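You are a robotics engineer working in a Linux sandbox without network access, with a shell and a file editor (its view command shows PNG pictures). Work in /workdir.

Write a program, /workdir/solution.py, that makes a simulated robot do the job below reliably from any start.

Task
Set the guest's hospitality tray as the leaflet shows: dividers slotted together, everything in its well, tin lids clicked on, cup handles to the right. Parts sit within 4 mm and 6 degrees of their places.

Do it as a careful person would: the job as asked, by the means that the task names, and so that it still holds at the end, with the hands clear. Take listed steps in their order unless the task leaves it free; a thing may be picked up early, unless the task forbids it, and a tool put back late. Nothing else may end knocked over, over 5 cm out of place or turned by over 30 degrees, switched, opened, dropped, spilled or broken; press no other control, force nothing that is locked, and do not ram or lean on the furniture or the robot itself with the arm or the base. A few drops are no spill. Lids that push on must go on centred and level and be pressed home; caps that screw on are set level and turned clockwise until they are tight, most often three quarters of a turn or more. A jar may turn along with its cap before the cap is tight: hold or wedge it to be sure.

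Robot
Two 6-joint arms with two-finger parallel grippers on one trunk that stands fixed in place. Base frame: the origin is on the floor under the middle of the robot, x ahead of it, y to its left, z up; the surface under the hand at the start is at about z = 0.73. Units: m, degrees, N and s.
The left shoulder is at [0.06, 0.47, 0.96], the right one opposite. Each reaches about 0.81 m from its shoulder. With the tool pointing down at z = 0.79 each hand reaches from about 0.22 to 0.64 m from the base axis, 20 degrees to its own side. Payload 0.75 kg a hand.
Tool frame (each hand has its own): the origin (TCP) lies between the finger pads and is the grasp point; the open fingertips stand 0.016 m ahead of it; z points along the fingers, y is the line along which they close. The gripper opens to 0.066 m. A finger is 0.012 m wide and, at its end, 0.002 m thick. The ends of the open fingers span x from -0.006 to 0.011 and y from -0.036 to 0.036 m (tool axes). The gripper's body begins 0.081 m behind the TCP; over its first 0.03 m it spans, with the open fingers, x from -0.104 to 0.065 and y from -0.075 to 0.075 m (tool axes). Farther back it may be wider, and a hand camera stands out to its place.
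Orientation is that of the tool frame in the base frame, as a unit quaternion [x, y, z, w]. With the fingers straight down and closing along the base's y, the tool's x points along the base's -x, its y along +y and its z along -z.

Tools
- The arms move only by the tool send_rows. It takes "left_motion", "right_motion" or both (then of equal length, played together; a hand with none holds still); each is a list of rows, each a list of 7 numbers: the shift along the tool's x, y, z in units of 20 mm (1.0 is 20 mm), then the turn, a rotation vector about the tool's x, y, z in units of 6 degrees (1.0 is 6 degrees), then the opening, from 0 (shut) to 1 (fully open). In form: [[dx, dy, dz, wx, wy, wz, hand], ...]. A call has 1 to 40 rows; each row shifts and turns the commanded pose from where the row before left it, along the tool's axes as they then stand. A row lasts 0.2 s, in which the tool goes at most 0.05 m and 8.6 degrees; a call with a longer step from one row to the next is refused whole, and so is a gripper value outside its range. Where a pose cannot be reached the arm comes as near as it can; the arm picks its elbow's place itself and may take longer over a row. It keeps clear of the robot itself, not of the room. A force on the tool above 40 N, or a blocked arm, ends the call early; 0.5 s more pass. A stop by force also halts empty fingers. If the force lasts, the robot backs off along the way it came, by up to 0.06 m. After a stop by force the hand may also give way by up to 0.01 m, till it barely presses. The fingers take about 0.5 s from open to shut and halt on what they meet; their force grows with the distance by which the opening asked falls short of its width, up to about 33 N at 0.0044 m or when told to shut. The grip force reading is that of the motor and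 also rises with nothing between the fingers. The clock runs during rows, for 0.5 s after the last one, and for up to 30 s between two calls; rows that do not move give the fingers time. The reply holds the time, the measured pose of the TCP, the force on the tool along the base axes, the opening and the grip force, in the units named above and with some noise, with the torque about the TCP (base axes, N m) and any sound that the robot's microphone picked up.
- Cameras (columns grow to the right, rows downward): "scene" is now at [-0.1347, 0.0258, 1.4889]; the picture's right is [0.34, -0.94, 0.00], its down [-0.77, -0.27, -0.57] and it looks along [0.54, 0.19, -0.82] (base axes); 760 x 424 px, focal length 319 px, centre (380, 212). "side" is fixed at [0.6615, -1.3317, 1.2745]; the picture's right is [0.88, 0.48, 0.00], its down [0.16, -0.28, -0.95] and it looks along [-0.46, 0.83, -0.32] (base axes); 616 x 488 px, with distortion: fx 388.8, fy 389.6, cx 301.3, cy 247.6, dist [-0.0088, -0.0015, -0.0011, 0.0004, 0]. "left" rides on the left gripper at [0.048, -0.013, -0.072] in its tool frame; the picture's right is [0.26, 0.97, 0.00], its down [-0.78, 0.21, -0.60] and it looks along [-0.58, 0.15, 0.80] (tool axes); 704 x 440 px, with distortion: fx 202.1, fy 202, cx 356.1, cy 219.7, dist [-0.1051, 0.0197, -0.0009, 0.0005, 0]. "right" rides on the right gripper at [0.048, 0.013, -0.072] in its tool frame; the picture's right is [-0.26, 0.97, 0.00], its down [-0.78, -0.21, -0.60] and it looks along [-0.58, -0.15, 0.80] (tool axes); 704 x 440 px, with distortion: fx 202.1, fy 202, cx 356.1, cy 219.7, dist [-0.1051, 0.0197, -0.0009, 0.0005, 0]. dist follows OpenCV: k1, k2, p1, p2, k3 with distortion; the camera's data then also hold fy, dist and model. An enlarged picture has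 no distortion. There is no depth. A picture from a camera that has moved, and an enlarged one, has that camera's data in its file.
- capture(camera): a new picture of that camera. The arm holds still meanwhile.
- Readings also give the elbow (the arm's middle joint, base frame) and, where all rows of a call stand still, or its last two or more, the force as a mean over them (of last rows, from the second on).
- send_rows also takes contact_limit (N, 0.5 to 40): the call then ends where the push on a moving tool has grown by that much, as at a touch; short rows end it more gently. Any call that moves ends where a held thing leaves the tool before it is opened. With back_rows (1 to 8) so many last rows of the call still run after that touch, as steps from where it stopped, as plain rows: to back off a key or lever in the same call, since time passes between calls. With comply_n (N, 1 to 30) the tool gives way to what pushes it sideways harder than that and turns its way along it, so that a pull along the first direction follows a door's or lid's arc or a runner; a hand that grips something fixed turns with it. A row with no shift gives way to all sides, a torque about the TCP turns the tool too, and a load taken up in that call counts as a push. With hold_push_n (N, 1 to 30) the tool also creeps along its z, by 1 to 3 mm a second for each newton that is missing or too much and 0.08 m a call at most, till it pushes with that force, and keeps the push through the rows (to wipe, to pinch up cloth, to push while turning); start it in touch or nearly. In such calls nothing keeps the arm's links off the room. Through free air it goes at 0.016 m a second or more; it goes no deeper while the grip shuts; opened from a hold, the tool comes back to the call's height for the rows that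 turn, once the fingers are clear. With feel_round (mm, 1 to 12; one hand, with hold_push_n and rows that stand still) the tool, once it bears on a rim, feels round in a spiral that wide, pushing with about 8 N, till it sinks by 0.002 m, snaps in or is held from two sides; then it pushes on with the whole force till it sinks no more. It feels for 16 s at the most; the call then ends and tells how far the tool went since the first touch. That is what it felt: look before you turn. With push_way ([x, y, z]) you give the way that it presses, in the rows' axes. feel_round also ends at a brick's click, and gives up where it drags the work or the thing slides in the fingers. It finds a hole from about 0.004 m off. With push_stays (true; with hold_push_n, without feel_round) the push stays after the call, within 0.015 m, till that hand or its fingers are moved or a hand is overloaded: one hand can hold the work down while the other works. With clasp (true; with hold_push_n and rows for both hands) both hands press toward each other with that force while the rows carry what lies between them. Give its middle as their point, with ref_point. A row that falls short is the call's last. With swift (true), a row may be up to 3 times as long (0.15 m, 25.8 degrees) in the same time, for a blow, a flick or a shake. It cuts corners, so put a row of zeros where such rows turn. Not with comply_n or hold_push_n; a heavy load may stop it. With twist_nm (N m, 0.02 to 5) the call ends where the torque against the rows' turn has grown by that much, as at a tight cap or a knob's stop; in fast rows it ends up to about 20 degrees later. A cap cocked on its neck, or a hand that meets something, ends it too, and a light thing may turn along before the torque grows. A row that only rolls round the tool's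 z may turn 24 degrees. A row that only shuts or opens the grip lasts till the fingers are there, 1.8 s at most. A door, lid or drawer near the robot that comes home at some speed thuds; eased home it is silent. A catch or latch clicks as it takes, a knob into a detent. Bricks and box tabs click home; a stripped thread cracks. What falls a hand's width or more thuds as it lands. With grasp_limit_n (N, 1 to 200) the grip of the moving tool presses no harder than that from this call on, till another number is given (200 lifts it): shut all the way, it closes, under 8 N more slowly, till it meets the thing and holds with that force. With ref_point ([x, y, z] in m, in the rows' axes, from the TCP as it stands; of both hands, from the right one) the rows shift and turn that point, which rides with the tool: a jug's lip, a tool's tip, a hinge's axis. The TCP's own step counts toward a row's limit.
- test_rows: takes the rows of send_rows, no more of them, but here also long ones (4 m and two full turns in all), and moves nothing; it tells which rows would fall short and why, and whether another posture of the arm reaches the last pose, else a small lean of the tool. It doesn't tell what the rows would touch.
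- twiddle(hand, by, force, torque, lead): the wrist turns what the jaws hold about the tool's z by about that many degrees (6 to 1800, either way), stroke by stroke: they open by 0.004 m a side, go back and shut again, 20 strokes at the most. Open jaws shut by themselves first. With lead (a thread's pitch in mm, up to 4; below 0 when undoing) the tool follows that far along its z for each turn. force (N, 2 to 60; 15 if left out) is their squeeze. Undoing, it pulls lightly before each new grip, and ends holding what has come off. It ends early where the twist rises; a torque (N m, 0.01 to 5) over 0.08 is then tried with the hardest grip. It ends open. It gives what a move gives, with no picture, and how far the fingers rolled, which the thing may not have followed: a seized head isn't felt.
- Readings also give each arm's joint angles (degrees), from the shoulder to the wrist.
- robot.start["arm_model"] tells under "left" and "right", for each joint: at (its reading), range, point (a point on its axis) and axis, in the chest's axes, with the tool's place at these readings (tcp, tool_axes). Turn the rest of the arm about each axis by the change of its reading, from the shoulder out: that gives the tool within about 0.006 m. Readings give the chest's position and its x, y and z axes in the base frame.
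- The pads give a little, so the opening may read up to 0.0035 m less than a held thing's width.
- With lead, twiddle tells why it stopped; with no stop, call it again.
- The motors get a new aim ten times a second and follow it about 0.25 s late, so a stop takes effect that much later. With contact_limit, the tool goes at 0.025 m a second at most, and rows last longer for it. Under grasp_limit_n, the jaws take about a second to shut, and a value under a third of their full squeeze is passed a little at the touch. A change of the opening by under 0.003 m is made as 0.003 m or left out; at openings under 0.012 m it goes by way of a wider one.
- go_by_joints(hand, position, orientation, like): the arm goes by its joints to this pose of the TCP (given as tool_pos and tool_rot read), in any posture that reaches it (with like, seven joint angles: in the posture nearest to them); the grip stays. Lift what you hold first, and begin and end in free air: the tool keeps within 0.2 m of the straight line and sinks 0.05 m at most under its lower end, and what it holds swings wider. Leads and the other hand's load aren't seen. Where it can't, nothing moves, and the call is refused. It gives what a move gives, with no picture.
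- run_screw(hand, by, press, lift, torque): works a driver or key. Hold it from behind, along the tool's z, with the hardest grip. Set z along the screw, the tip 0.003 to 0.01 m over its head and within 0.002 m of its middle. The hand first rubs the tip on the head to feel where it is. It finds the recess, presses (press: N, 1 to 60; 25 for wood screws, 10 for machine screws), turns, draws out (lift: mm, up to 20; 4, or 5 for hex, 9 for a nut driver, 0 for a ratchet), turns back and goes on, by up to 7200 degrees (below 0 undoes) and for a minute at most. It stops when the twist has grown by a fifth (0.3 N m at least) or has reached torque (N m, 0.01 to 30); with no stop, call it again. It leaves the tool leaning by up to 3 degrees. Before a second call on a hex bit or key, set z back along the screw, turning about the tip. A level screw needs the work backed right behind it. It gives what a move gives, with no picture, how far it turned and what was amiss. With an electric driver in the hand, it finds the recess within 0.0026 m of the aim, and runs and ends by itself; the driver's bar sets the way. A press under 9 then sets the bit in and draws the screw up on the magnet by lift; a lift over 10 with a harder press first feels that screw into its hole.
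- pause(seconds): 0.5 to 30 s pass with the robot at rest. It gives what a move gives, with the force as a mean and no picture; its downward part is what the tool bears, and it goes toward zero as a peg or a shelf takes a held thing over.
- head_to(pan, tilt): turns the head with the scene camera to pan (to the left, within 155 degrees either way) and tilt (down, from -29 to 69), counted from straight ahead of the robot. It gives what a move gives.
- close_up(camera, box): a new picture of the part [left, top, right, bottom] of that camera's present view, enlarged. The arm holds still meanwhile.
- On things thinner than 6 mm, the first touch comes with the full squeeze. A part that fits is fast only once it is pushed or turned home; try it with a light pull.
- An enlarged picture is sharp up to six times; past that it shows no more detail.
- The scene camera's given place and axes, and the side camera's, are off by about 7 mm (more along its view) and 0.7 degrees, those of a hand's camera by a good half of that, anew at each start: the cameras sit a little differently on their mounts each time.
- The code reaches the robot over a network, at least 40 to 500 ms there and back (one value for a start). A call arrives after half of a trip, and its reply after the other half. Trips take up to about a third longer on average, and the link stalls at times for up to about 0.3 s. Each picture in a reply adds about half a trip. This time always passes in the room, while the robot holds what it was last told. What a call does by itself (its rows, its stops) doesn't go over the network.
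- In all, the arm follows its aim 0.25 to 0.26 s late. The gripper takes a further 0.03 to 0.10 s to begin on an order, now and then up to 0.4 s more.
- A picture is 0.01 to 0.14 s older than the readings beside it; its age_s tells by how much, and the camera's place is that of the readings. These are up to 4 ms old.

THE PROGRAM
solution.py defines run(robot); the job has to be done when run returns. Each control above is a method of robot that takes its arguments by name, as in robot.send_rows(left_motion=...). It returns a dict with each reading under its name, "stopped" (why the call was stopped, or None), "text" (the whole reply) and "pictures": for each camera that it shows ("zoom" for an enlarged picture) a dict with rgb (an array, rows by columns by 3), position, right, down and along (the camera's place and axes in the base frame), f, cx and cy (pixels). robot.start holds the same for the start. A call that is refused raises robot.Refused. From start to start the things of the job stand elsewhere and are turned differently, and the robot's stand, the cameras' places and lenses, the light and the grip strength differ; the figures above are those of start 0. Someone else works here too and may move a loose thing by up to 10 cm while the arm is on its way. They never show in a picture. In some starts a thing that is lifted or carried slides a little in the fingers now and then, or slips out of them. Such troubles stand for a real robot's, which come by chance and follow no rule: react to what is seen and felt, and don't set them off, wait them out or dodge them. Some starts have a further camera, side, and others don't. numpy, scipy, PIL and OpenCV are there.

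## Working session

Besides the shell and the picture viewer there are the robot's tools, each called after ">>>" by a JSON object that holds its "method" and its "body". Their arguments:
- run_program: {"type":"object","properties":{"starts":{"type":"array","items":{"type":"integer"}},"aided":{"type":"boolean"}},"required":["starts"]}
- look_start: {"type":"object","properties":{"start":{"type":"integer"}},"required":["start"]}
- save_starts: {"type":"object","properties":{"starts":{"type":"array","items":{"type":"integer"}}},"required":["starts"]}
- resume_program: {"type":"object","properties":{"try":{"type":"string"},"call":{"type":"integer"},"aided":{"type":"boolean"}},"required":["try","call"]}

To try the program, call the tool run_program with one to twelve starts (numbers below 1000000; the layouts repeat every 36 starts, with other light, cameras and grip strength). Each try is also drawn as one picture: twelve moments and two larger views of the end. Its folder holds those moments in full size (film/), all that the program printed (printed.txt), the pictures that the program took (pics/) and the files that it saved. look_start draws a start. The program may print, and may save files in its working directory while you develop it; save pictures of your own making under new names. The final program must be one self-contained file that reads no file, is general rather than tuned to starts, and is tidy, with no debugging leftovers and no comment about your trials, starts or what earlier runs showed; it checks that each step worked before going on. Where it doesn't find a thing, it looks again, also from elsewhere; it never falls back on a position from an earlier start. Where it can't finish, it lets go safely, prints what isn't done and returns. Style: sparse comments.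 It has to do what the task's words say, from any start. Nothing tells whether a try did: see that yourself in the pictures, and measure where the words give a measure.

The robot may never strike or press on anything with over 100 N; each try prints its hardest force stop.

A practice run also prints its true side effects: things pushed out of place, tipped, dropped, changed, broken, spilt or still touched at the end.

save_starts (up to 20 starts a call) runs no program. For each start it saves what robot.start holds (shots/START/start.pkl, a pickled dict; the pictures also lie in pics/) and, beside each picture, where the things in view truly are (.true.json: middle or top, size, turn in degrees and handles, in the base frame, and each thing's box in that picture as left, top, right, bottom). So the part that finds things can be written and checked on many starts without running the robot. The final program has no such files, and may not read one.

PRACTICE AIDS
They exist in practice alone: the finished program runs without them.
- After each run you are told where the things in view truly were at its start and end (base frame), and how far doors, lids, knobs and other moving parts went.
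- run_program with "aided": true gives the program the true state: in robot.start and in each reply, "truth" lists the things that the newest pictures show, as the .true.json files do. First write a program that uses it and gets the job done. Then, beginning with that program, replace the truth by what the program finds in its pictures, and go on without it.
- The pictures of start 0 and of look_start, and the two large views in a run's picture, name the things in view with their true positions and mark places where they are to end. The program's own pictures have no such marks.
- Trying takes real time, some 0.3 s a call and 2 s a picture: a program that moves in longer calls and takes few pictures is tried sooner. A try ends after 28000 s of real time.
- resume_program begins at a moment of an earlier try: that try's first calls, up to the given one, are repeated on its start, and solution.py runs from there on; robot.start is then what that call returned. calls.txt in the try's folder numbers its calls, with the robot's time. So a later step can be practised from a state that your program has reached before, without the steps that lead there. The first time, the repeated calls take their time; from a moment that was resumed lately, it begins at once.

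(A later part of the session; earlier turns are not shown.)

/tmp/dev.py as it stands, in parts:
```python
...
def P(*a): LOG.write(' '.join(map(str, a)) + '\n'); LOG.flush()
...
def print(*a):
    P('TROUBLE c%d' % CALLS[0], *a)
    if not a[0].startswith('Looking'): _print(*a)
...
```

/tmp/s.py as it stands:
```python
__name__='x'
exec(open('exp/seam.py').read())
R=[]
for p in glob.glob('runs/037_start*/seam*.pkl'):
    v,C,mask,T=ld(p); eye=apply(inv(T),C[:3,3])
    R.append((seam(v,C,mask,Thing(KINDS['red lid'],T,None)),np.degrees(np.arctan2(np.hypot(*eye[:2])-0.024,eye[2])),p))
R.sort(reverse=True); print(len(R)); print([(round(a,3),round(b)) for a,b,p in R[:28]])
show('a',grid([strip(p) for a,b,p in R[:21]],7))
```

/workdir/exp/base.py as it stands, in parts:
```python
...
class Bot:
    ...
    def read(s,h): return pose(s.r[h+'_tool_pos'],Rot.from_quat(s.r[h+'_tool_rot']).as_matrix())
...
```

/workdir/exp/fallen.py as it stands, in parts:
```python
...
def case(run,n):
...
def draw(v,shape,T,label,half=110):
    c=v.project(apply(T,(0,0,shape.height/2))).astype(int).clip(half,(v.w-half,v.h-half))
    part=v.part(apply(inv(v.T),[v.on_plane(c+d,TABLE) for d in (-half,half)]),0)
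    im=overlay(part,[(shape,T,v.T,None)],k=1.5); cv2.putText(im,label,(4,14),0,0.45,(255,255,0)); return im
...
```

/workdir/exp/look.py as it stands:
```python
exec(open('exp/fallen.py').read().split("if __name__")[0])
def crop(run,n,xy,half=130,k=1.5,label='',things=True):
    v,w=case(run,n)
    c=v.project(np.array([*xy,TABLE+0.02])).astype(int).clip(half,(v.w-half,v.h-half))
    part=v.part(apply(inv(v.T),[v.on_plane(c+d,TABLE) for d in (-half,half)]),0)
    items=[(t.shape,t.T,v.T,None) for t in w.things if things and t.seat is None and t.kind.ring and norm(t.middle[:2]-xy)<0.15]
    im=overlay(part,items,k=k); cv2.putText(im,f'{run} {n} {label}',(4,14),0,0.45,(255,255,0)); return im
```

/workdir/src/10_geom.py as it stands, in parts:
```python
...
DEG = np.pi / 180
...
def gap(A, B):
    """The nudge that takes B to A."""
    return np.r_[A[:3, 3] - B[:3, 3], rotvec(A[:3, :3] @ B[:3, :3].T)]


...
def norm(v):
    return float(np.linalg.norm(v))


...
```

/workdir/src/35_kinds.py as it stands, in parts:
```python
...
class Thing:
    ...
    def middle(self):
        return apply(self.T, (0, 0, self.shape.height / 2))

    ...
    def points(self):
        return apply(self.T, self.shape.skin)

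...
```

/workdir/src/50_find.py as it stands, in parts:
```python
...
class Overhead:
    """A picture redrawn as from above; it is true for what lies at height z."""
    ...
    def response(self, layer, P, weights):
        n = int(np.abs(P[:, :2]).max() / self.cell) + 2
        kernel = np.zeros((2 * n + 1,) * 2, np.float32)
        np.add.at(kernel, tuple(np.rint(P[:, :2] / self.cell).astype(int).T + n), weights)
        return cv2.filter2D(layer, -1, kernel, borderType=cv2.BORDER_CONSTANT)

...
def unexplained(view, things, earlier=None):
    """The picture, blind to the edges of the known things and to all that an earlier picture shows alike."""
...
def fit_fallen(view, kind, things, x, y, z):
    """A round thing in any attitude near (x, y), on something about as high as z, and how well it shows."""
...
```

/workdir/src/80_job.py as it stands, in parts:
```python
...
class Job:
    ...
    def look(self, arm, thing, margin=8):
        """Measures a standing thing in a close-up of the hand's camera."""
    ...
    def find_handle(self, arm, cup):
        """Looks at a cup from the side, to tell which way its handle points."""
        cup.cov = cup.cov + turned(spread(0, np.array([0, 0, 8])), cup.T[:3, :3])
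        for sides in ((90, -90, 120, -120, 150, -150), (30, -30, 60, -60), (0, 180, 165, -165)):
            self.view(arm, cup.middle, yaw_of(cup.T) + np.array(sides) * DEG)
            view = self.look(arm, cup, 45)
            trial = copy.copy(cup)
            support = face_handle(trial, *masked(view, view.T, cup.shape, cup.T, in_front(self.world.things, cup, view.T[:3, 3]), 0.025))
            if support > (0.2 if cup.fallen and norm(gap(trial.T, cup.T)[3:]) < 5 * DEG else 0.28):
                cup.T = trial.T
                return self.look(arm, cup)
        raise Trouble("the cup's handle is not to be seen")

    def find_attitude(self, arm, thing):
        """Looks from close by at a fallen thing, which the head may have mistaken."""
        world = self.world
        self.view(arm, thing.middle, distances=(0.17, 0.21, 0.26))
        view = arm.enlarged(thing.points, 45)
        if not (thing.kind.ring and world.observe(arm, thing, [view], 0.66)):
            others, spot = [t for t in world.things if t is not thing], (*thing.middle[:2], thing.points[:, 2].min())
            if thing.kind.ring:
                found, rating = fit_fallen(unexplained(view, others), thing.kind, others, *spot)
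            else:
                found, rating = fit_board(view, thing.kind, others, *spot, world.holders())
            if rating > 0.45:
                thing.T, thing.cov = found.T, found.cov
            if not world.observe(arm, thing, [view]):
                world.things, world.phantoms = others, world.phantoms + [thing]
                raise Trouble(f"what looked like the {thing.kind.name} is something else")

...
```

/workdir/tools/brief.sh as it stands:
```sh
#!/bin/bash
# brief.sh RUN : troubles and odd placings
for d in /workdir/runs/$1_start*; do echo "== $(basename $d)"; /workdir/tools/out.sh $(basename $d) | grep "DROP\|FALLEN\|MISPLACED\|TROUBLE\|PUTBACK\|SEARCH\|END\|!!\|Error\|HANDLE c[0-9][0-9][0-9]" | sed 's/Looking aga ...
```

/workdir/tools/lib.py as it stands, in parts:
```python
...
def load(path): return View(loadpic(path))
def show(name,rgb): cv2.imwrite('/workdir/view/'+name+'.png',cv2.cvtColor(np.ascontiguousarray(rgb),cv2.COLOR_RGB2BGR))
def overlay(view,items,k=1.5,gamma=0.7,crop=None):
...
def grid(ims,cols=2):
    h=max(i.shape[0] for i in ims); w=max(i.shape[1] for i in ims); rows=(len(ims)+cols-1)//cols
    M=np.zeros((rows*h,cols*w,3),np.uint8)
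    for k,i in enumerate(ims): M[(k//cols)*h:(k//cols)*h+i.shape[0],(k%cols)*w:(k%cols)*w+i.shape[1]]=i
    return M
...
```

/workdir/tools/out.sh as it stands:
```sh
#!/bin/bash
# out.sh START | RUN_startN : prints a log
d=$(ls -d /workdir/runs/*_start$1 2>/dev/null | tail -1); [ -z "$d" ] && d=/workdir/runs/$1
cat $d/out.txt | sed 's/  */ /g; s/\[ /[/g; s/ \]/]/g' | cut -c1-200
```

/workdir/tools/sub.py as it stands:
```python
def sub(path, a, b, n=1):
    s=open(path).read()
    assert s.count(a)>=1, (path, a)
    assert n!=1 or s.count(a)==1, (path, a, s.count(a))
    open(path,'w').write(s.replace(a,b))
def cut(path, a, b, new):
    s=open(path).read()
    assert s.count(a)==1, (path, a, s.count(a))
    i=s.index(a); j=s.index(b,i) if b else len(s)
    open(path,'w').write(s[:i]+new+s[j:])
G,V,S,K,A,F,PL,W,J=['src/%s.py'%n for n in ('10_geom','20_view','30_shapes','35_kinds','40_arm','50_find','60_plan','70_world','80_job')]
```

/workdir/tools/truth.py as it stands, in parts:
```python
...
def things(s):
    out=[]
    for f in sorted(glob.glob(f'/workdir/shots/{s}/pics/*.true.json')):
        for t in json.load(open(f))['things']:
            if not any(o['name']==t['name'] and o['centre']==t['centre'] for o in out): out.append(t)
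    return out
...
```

View /workdir/view/a.png

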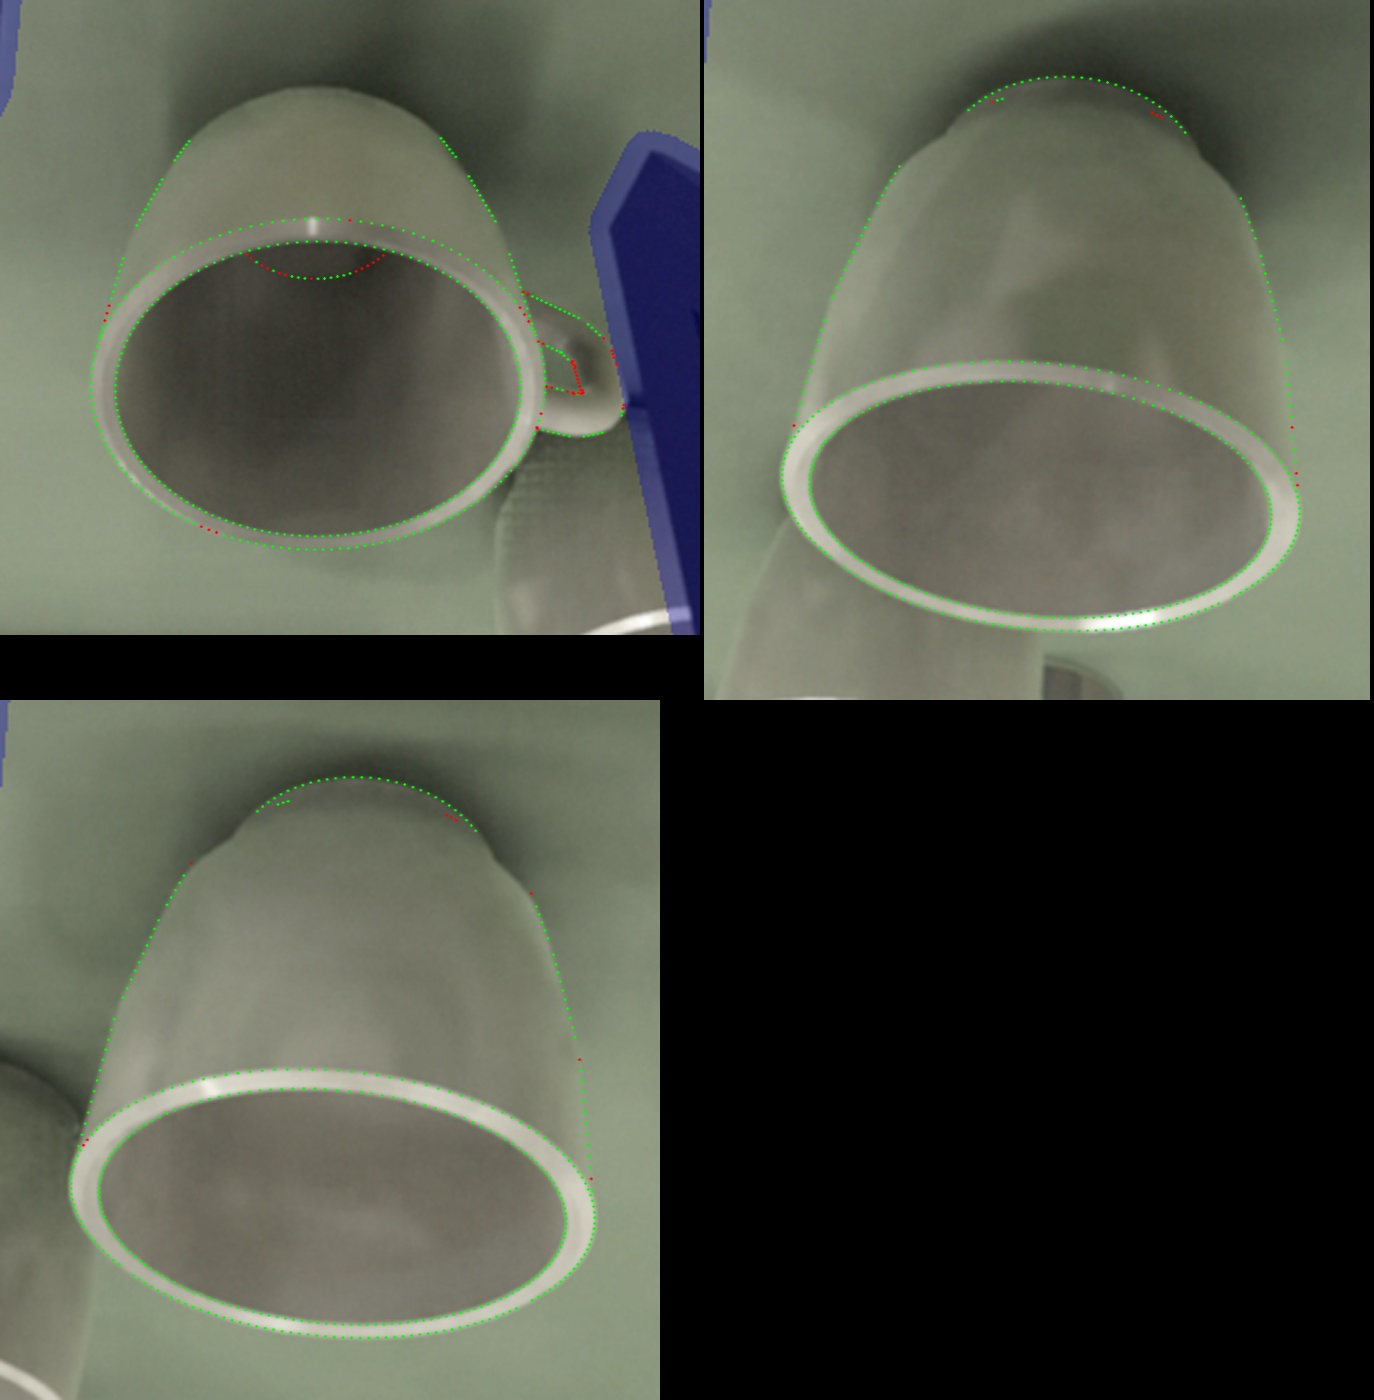

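```bash
cd /workdir && python - <<'E'
exec(open('tools/sub.py').read())
sub(J,'''            if support > (0.2 if cup.fallen and norm(gap(trial.T, cup.T)[3:]) < 5 * DEG else 0.28):''','''            if support > (0.2 if norm(gap(trial.T, cup.T)[3:]) < 5 * DEG or self.tries > 3 else 0.28):''')
E
ls runs/042_start10/pics | tail -4; cat > /tmp/a.py <<'E'
exec(open('/workdir/exp/look.py').read())
import resource
resource.setrlimit(resource.RLIMIT_AS,(3e9.__int__(),)*2)
run='042_start10'
v,w=case(run,909)
b=[t for t in w.things if t.kind.name=='bottle' and t.fallen][0]; w.things.remove(b)
h=load(sorted(glob.glob(f'runs/{run}/pics/*zoom.png'))[-1]); print(h.T[:3,3], b.middle)
show('a',np.hstack([overlay(h,[(b.shape,b.T,h.T,None)],k=1)[:440],draw(v,b.shape,b.T,'',146)[:440,:440].copy() if 0 else cv2.resize(draw(v,b.shape,b.T,'',146),(440,440))]))
_r=Overhead.response
big=[0]
def response(self,layer,P,weights):
    n=int(np.abs(P[:,:2]).max()/self.cell)
    if n>big[0]: big[0]=n; print('kernel',n,layer.shape)
    if n>2000: raise SystemExit
    return _r(self,layer,P,weights)
Overhead.response=response
t0=time.time(); print(fit_fallen(unexplained(h,w.things),b.kind,w.things,*b.middle[:2],b.points[:,2].min())[1],time.time()-t0)
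E
timeout 200 python /tmp/a.py
```

```text
947_zoom.json
947_zoom.png
950_zoom.json
950_zoom.png
[0.6061 0.3834 0.8613] [0.6159 0.2584 0.7619]
kernel 5519 (108, 108)
```

View /workdir/view/a.png

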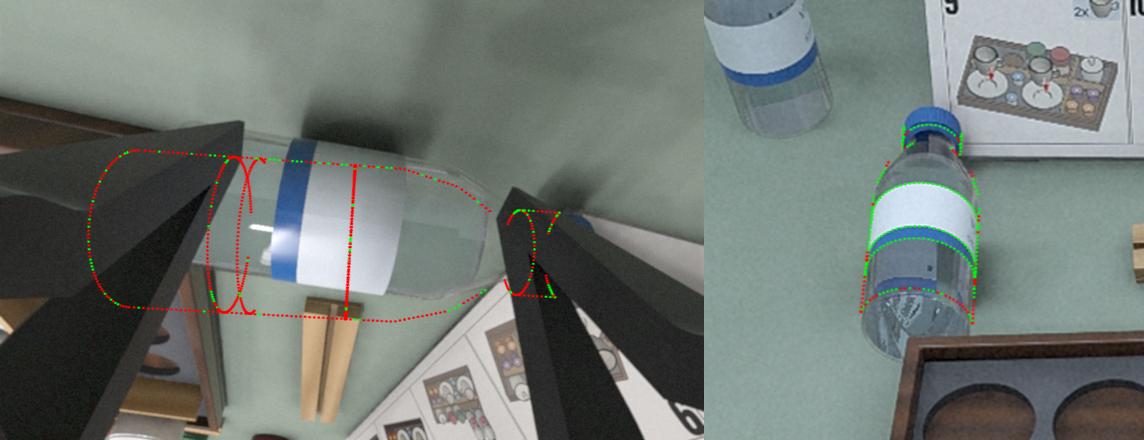

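```bash
cd /workdir && python - <<'E'
exec(open('tools/sub.py').read())
sub(F,'''        n = int(np.abs(P[:, :2]).max() / self.cell) + 2
''','''        P = P.clip(-0.3, 0.3)
        n = int(np.abs(P[:, :2]).max() / self.cell) + 2
''')
sub(J,'''distances=(0.17, 0.21, 0.26))''','''distances=np.clip(1.9 * thing.shape.size, 0.17, 0.3) * np.array([1, 1.2, 1.45]))''')
E
tools/brief.sh 042 200 | grep -v HANDLE | awk '/start11/{f=1} /start12/{f=0} /start13/{f=1} f' | grep "DROP\|bottle\|GAVE\|^c" | awk '/DROP.*(cup|bottle)/{f=1} f' | head -48 | cut -c1-80; ls runs/042_start11/pano* runs/042_start13/pano* | sed 's/.*start//' | tr '\n' ' '
```

```text
DROP c854 cup row 9 of 14 [347.77 177.42 801.77] w 0.0
c854 test drop.
c926 no cup is to be seen.
c992 no cup is to be seen.
c1006 GAVE UP cup
DROP c1037 bottle row 10 of 12 [450.05 135.2 760.1] w 0.0
c1037 test drop.
 FALLEN c1052 bottle 0.48 [413.69 69.71 822.51] tilt 37
c1059 what looked like the bottle is something else.
c1103 the left arm has met something.
c1121 the bottle is not to be seen in the fingers.
 FALLEN c1155 bottle 0.63 [723.08 353.3 762.32] tilt 92
 FALLEN c1155 bottle 0.62 [722.61 352.98 763.12] tilt 91
 MISPLACED c1205 bottle [-0.19 -2.05 -2.45 -0.28] tilt 89.5 t 1751
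c1210 what looked like the bottle is something else.
DROP c481 cup row 19 of 23 [316.45 -12.47 812.32] w 0.0
c481 test drop.
c502 what looked like the cup is something else.
c550 the left arm has met something.
c615 the left arm has met something.
c631 the left arm has met something.
c681 the cup is not to be seen in the fingers.
c690 the left arm has met something.
c749 the cup's handle is not to be seen.
c765 GAVE UP cup
c772 what looked like the cup is something else.
c793 what looked like the cup is something else.
c864 no cup is to be seen.
c931 no cup is to be seen.
c945 GAVE UP cup
DROP c966 bottle row 6 of 11 [455.14 104.64 774.18] w 0.0
c966 test drop.
 FALLEN c1044 bottle 0.43 [504.97 81.54 774.79] tilt 64
 FALLEN c1044 bottle 0.42 [477.29 99.7 804.6] tilt 72
c1050 what looked like the bottle is something else.
 FALLEN c1064 bottle 0.44 [616.81 79.61 771.81] tilt 102
 FALLEN c1064 bottle 0.40 [595.87 79.21 769.6] tilt 97
c1067 what looked like the bottle is something else.
c1131 no bottle is to be seen.
c1145 GAVE UP bottle
11/pano.pkl 11/pano1006.pkl 11/pano1052.pkl 11/pano1073.pkl 11/pano1117.pkl 11/pano1155.pkl 11/pano421.pkl 11/pano591.pkl 11/pano621.pkl 11/pano642.pkl 11/pano661.pkl 11/pano700.pkl 11/pano868.pkl 11/pano940.pkl 13/pano.pkl 13/pano1064.pkl 13/pano1081.pkl 13/pano1145.pkl 13/pano1152.pkl 13/pano495.pkl 13/pano517.pkl 13/pano578.pkl 13/pano628.pkl 13/pano645.pkl 13/pano729.pkl 13/pano765.pkl 13/pano786.pkl 13/pano807.pkl 13/pano878.pkl 13/pano945.pkl 13/pano981.pkl 
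```

```bash
cd /workdir && cat > /tmp/a.py <<'E'
exec(open('/workdir/exp/look.py').read())
ims=[]
for run,n,xy in (('042_start11',591,(0.44,-0.06)),('042_start11',868,(0.37,0.2)),('042_start11',1052,(0.47,0.14)),('042_start11',1155,(0.6,0.25)),('042_start13',495,(0.33,0)),('042_start13',628,(0.33,0)),('042_start13',645,(0.33,0.03)),('042_start13',981,(0.47,0.12))):
    ims.append(crop(run,n,xy,160,1.25))
show('a',grid(ims,4))
E
python /tmp/a.py
```

```text
(no output)
```

View /workdir/view/a.png

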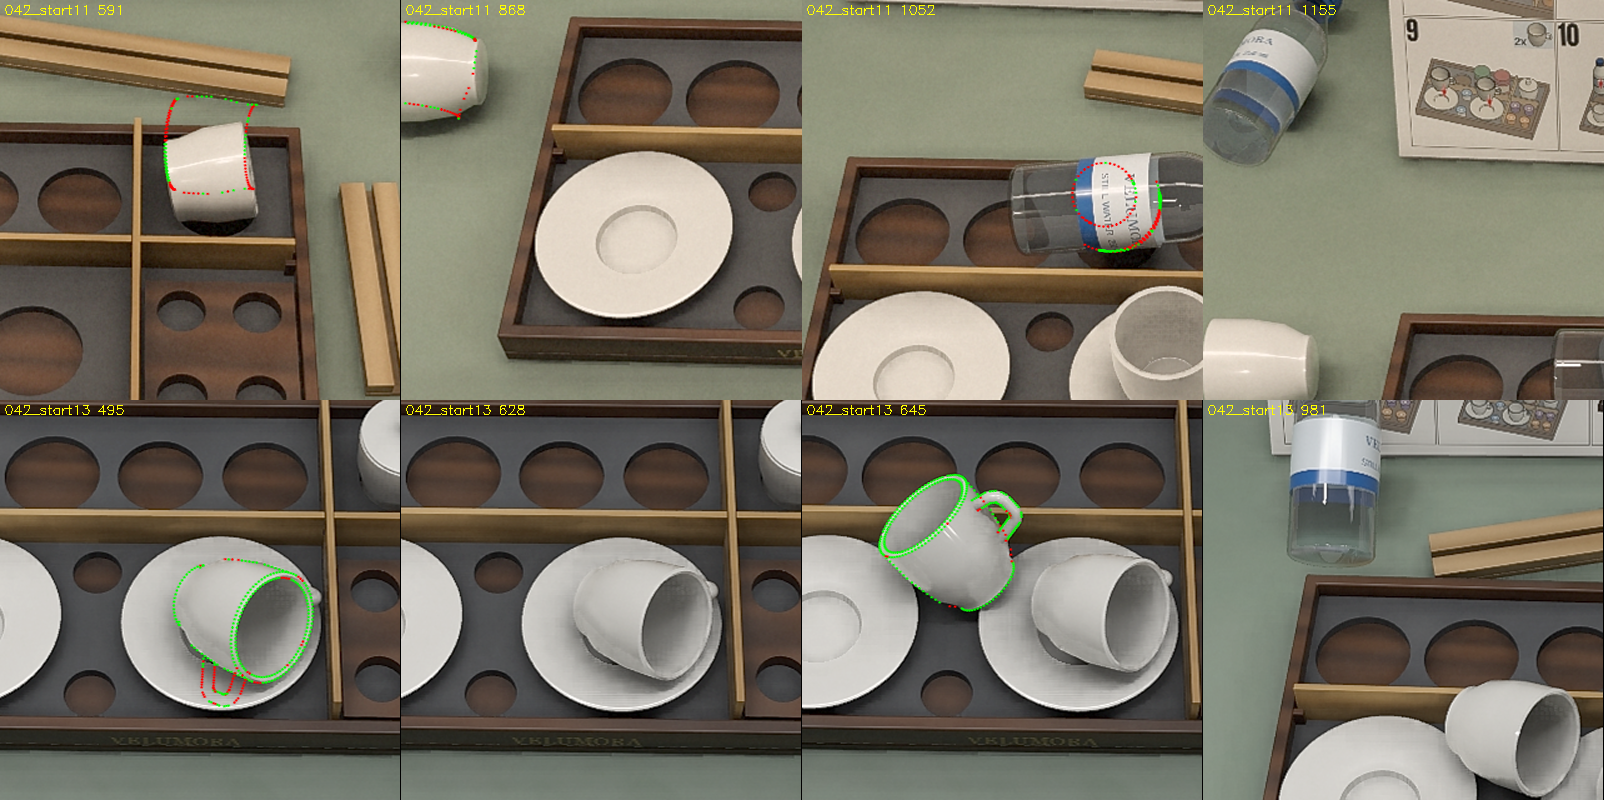

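```bash
cd /workdir && sed -n 8,60p src/30_shapes.py; sed -n 108,166p src/30_shapes.py; tools/out.sh 042_start13 | awk '/SURVEY c495/{f=1} /c502 Looking/{exit} f' | grep -v "check" | cut -c1-120 | awk 'NR<8 || /FALLEN|HANDLE/ {print; next} {a[NR]=$0} END{print a[NR-1]; print a[NR]}'; cat exp/fallen3.py | head -30
```

```text
WELLS = {
    "mild capsule": [(107.1, -77.7, 13.54), (149.1, -77.7, 13.54)],
    "strong capsule": [(107.1, -23.7, 13.54), (149.1, -23.7, 13.54)],
    "milk": [(-46.0, -7.75, 13.65), (-46.0, -82.75, 13.65)],
    "green tin": [(-13.0, 59.25, 24.8)],
    "red tin": [(48.0, 59.25, 24.8)],
    "sugar bowl": [(128.0, 59.25, 25.0)],
    "saucer": [(-116.0, -44.75, 29.0), (24.0, -44.75, 29.0)],
    "bottle": [(-140.0, 59.25, 27.78), (-76.0, 59.25, 27.78)],
}


def ring(r, z, step, x=0.0, y=0.0):
    """Points of a level circle, their tangents and their outward directions."""
    a = np.linspace(0, 2 * np.pi, max(12, int(2 * np.pi * r / step)), endpoint=False)
    out = np.stack([np.cos(a), np.sin(a), 0 * a], -1)
    return out * r + (x, y, z), np.cross(UP, out), out


def line(a, b, step):
    a, b = np.array(a, float), np.array(b, float)
    n = max(1, int(norm(b - a) / step))
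    return a + (b - a) * ((np.arange(n) + 0.5) / n)[:, None], np.tile(unit(b - a), (n, 1))


def joined(parts):
    return np.vstack([p[0] for p in parts]), np.vstack([p[1] for p in parts])


def towards(P, eye, z):
    """Where the sight lines from P to the eye pass height z."""
    return P + (eye - P) * (z - P[:, 2:]) / np.maximum(eye[2] - P[:, 2:], 1e-3)


def behind_box(P, eye, lo, hi):
    d = eye - P
    d = np.where(np.abs(d) < 1e-9, 1e-9, d)
    a, b = (np.array(lo) - P) / d, (np.array(hi) - P) / d
    enter, leave = np.minimum(a, b).max(1), np.maximum(a, b).min(1)
    return (enter < leave) & (leave > 0) & (enter < 1)


def corners(lo, hi):
    return np.array([(x, y, z) for x in (lo[0], hi[0]) for y in (lo[1], hi[1]) for z in (lo[2], hi[2])], float)


class Shape:
    level = -1.0

    def outline(self, eye, step):
        P, t = self.edges(eye / MM, step / MM)
        P = P * MM
        return P[P[:, 2] > self.level], t[P[:, 2] > self.level]

    def __init__(self, profile, circles, flanks=(), sunk=(), lip=None):
        self.profile = np.array(profile, float)
        self.circles = [(*c, 0, 0)[:4] for c in circles]
        self.flanks, self.sunk, self.lip = flanks, sunk, lip
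        self.crown = [(lip[0] + side * lip[2], lip[1]) for side in (-1, 1)] if lip else [c[:2] for c in circles if c[1] == circles[-1][1] and c[0] > 9]
        self.radius, self.height = self.profile.max(0) * MM
        self.size = max(2 * self.radius, self.height)
        self.levels = np.unique(np.r_[np.linspace(0, self.profile[-1, 1], 14), self.profile[:, 1]])
        self.skin = np.vstack([ring(r, z, min(r * 0.4, 10))[0] for r, z in self.profile]) * MM
        self.hulls = [self.skin]
        wide = self.levels[self.width(self.levels) > 0.62 * self.radius / MM].max()
        self.tiers = [(0, self.radius, wide * MM), (0, self.width(self.levels[self.levels > wide]).max(initial=0) * MM, self.height)]

    def width(self, z):
        return np.interp(z, self.profile[:, 1], self.profile[:, 0])

    def hides(self, P, eye):
        rise = eye[2] - P[:, 2:]
        s = (self.levels - P[:, 2:]) / np.where(np.abs(rise) < 1e-3, 1e-3, rise)
        Q = P[:, None, :2] + s[..., None] * (eye[:2] - P[:, None, :2])
        return ((s > 1e-6) & (s < 1) & (np.linalg.norm(Q, axis=-1) < self.width(self.levels) - 0.25)).any(1)

    def edges(self, eye, step):
        parts = []
        for r, z, round_r, round_z in self.circles:
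            P, t, out = ring(r, z, step)
            facing = ((eye - P) * out).sum(1)
            # Seen from near by, a rounded edge is sharp only where it is the outline.
            ok = ~self.hides(P, eye) & ((facing * round_z <= 0) | (step > 1.4 * round_r))
            a = np.arctan2(np.abs(facing), abs(eye[2] - z))[:, None]
            parts.append(((P + out * round_r * (np.cos(a) - 1) + UP * round_z * (np.sin(a) - 1))[ok], t[ok]))
        far, way = np.hypot(*eye[:2]), np.arctan2(eye[1], eye[0])
        for z0, z1 in self.flanks:
            n = max(2, int((z1 - z0) / step / 1.3))
            z = z0 + (z1 - z0) * (np.arange(n) + 0.5) / n
            r, slope = self.width(z), (self.width(z + 0.3) - self.width(z - 0.3)) / 0.6
            c = (r + slope * (eye[2] - z)) / max(far, 1e-3)
            z, r, slope, c = (v[np.abs(c) < 0.95] for v in (z, r, slope, c))
            for side in (-1, 1):
                a = way + side * np.arccos(c)
                P = np.stack([r * np.cos(a), r * np.sin(a), z], -1)
                ok = ~self.hides(P, eye)
                parts.append((P[ok], unit(np.cross(np.stack([np.cos(a), np.sin(a), -slope], -1), eye - P))[ok]))
        for r, z, mouth, top in self.sunk:
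            P, t, _ = ring(r, z, step)
            ok = (np.linalg.norm(towards(P, eye, top)[:, :2], axis=1) < mouth - 0.3) & (eye[2] > top)
            parts.append((P[ok], t[ok]))
        if self.lip:
            r, z, half, crest = self.lip
            P, t, out = ring(r, z, step)
            facing = ((eye - P) * out).sum(1)
            for side in (-1, 1):
                behind_crest = -side * facing * crest > (eye[2] - z) * half
                ok = (eye[2] > z + 2) | (facing > 0)
                parts.append(((P + np.where(behind_crest[:, None], UP * crest, out * side * half))[ok], t[ok]))
        return joined(parts)


SURVEY c495 missing [] open [2, 3, 4]
 travel c497 left [266.93 36.72 840.48] err [0.87 -0.32 0.66 -0.05 -0.31 -0.14]
 travel c501 left [266.93 36.72 819.74] err [-0.68 -0.26 -0.09 0.1 0.12 0.05]
 fit200 c502 cup m0.32 n115 d [-4.03 0.49 1.47 -1.32 2.24 2.82] sd [0.32 0.41 0.42]
 fit201 c502 cup m0.35 n179 d [-4.15 1. 3.41 -0.37 1.69 1.36] sd [0.31 0.41 0.39]
 fit202 c502 cup m0.35 n74 d [-4.05 3.54 4.09 -0.03 0.9 1.28] sd [0.35 0.35 0.38]
 HANDLE c502 support 0.18 turned -19
 HANDLE c502 support 0.08 turned 180
 HANDLE c502 support 0.12 turned 176
 HANDLE c502 support 0.12 turned -165
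 FALLEN c502 cup 0.41 [303.11 -23.6 763.96] tilt 100
 fit226 c502 cup m0.32 n115 d [-4.03 0.49 1.47 -1.32 2.24 2.82] sd [0.32 0.41 0.42]
 fit227 c502 cup m0.35 n179 d [-4.15 1. 3.41 -0.37 1.69 1.36] sd [0.31 0.41 0.39]
exec(open('/workdir/exp/look.py').read())
C=[('039_start30',603,610,'green tin'),('039_start30',248,254,'strong capsule'),('039_start1',343,347,'strong capsule'),('039_start7',463,469,'milk'),('039_start7',786,789,'sugar bowl'),('039_start20',1008,1015,'sugar bowl'),('039_start20',1616,1622,'cup')]
def one(c):
    run,n,call,name=c
    v,w=case(run,n); kind=KINDS[name]
    t=[t for t in w.things if t.kind is kind and t.fallen][0]
    view=load(pic_of(run,call)); t0=time.time()
    p=view.on_plane(np.array([view.w,view.h])/2,t.middle[2])
    f,r=fit_fallen(view,kind,[],*p[:2],t.T[2,3] if 0 else apply(t.T,t.shape.skin)[:,2].min())
    im=overlay(view,[(f.shape,f.T,view.T,None)] if f else [],k=0.6)
    return '%s %s %.2f tilt %.0f (head %.0f) %.0f s'%(run,name,r,np.degrees(np.arccos(f.T[2,2])) if f else -1,np.degrees(np.arccos(t.T[2,2])),time.time()-t0),im
import multiprocessing as mp
cv2.setNumThreads(1)
with mp.get_context('fork').Pool(2) as p: R=p.map(one,C,1)
for t,_ in R: print(t)
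show('a',grid([r[1] for r in R],3))
```

```bash
cd /workdir; wc -l src/*; cat tools/build.sh tools/full.sh; ls runs* 2>/dev/null | tail -5; ls
```

```text
   102 src/10_geom.py
   228 src/20_view.py
   250 src/30_shapes.py
    86 src/35_kinds.py
   394 src/40_arm.py
   379 src/50_find.py
   200 src/60_plan.py
   270 src/70_world.py
   613 src/80_job.py
  2522 total
#!/bin/bash
# build.sh [dev file]: joins src/*.py (and a dev file) into solution.py
cd /workdir; cat src/*.py $1 > solution.py; python -m py_compile solution.py && wc -l solution.py
#!/bin/bash
cd /workdir; (cat dev/common.py dev/full.py; echo "$1") > /tmp/dev.py; tools/build.sh /tmp/dev.py
041_start8
042_start10
042_start11
042_start12
042_start13
__pycache__
dev
exp
pics
runs
shots
solution.py
src
start0
tools
view
```

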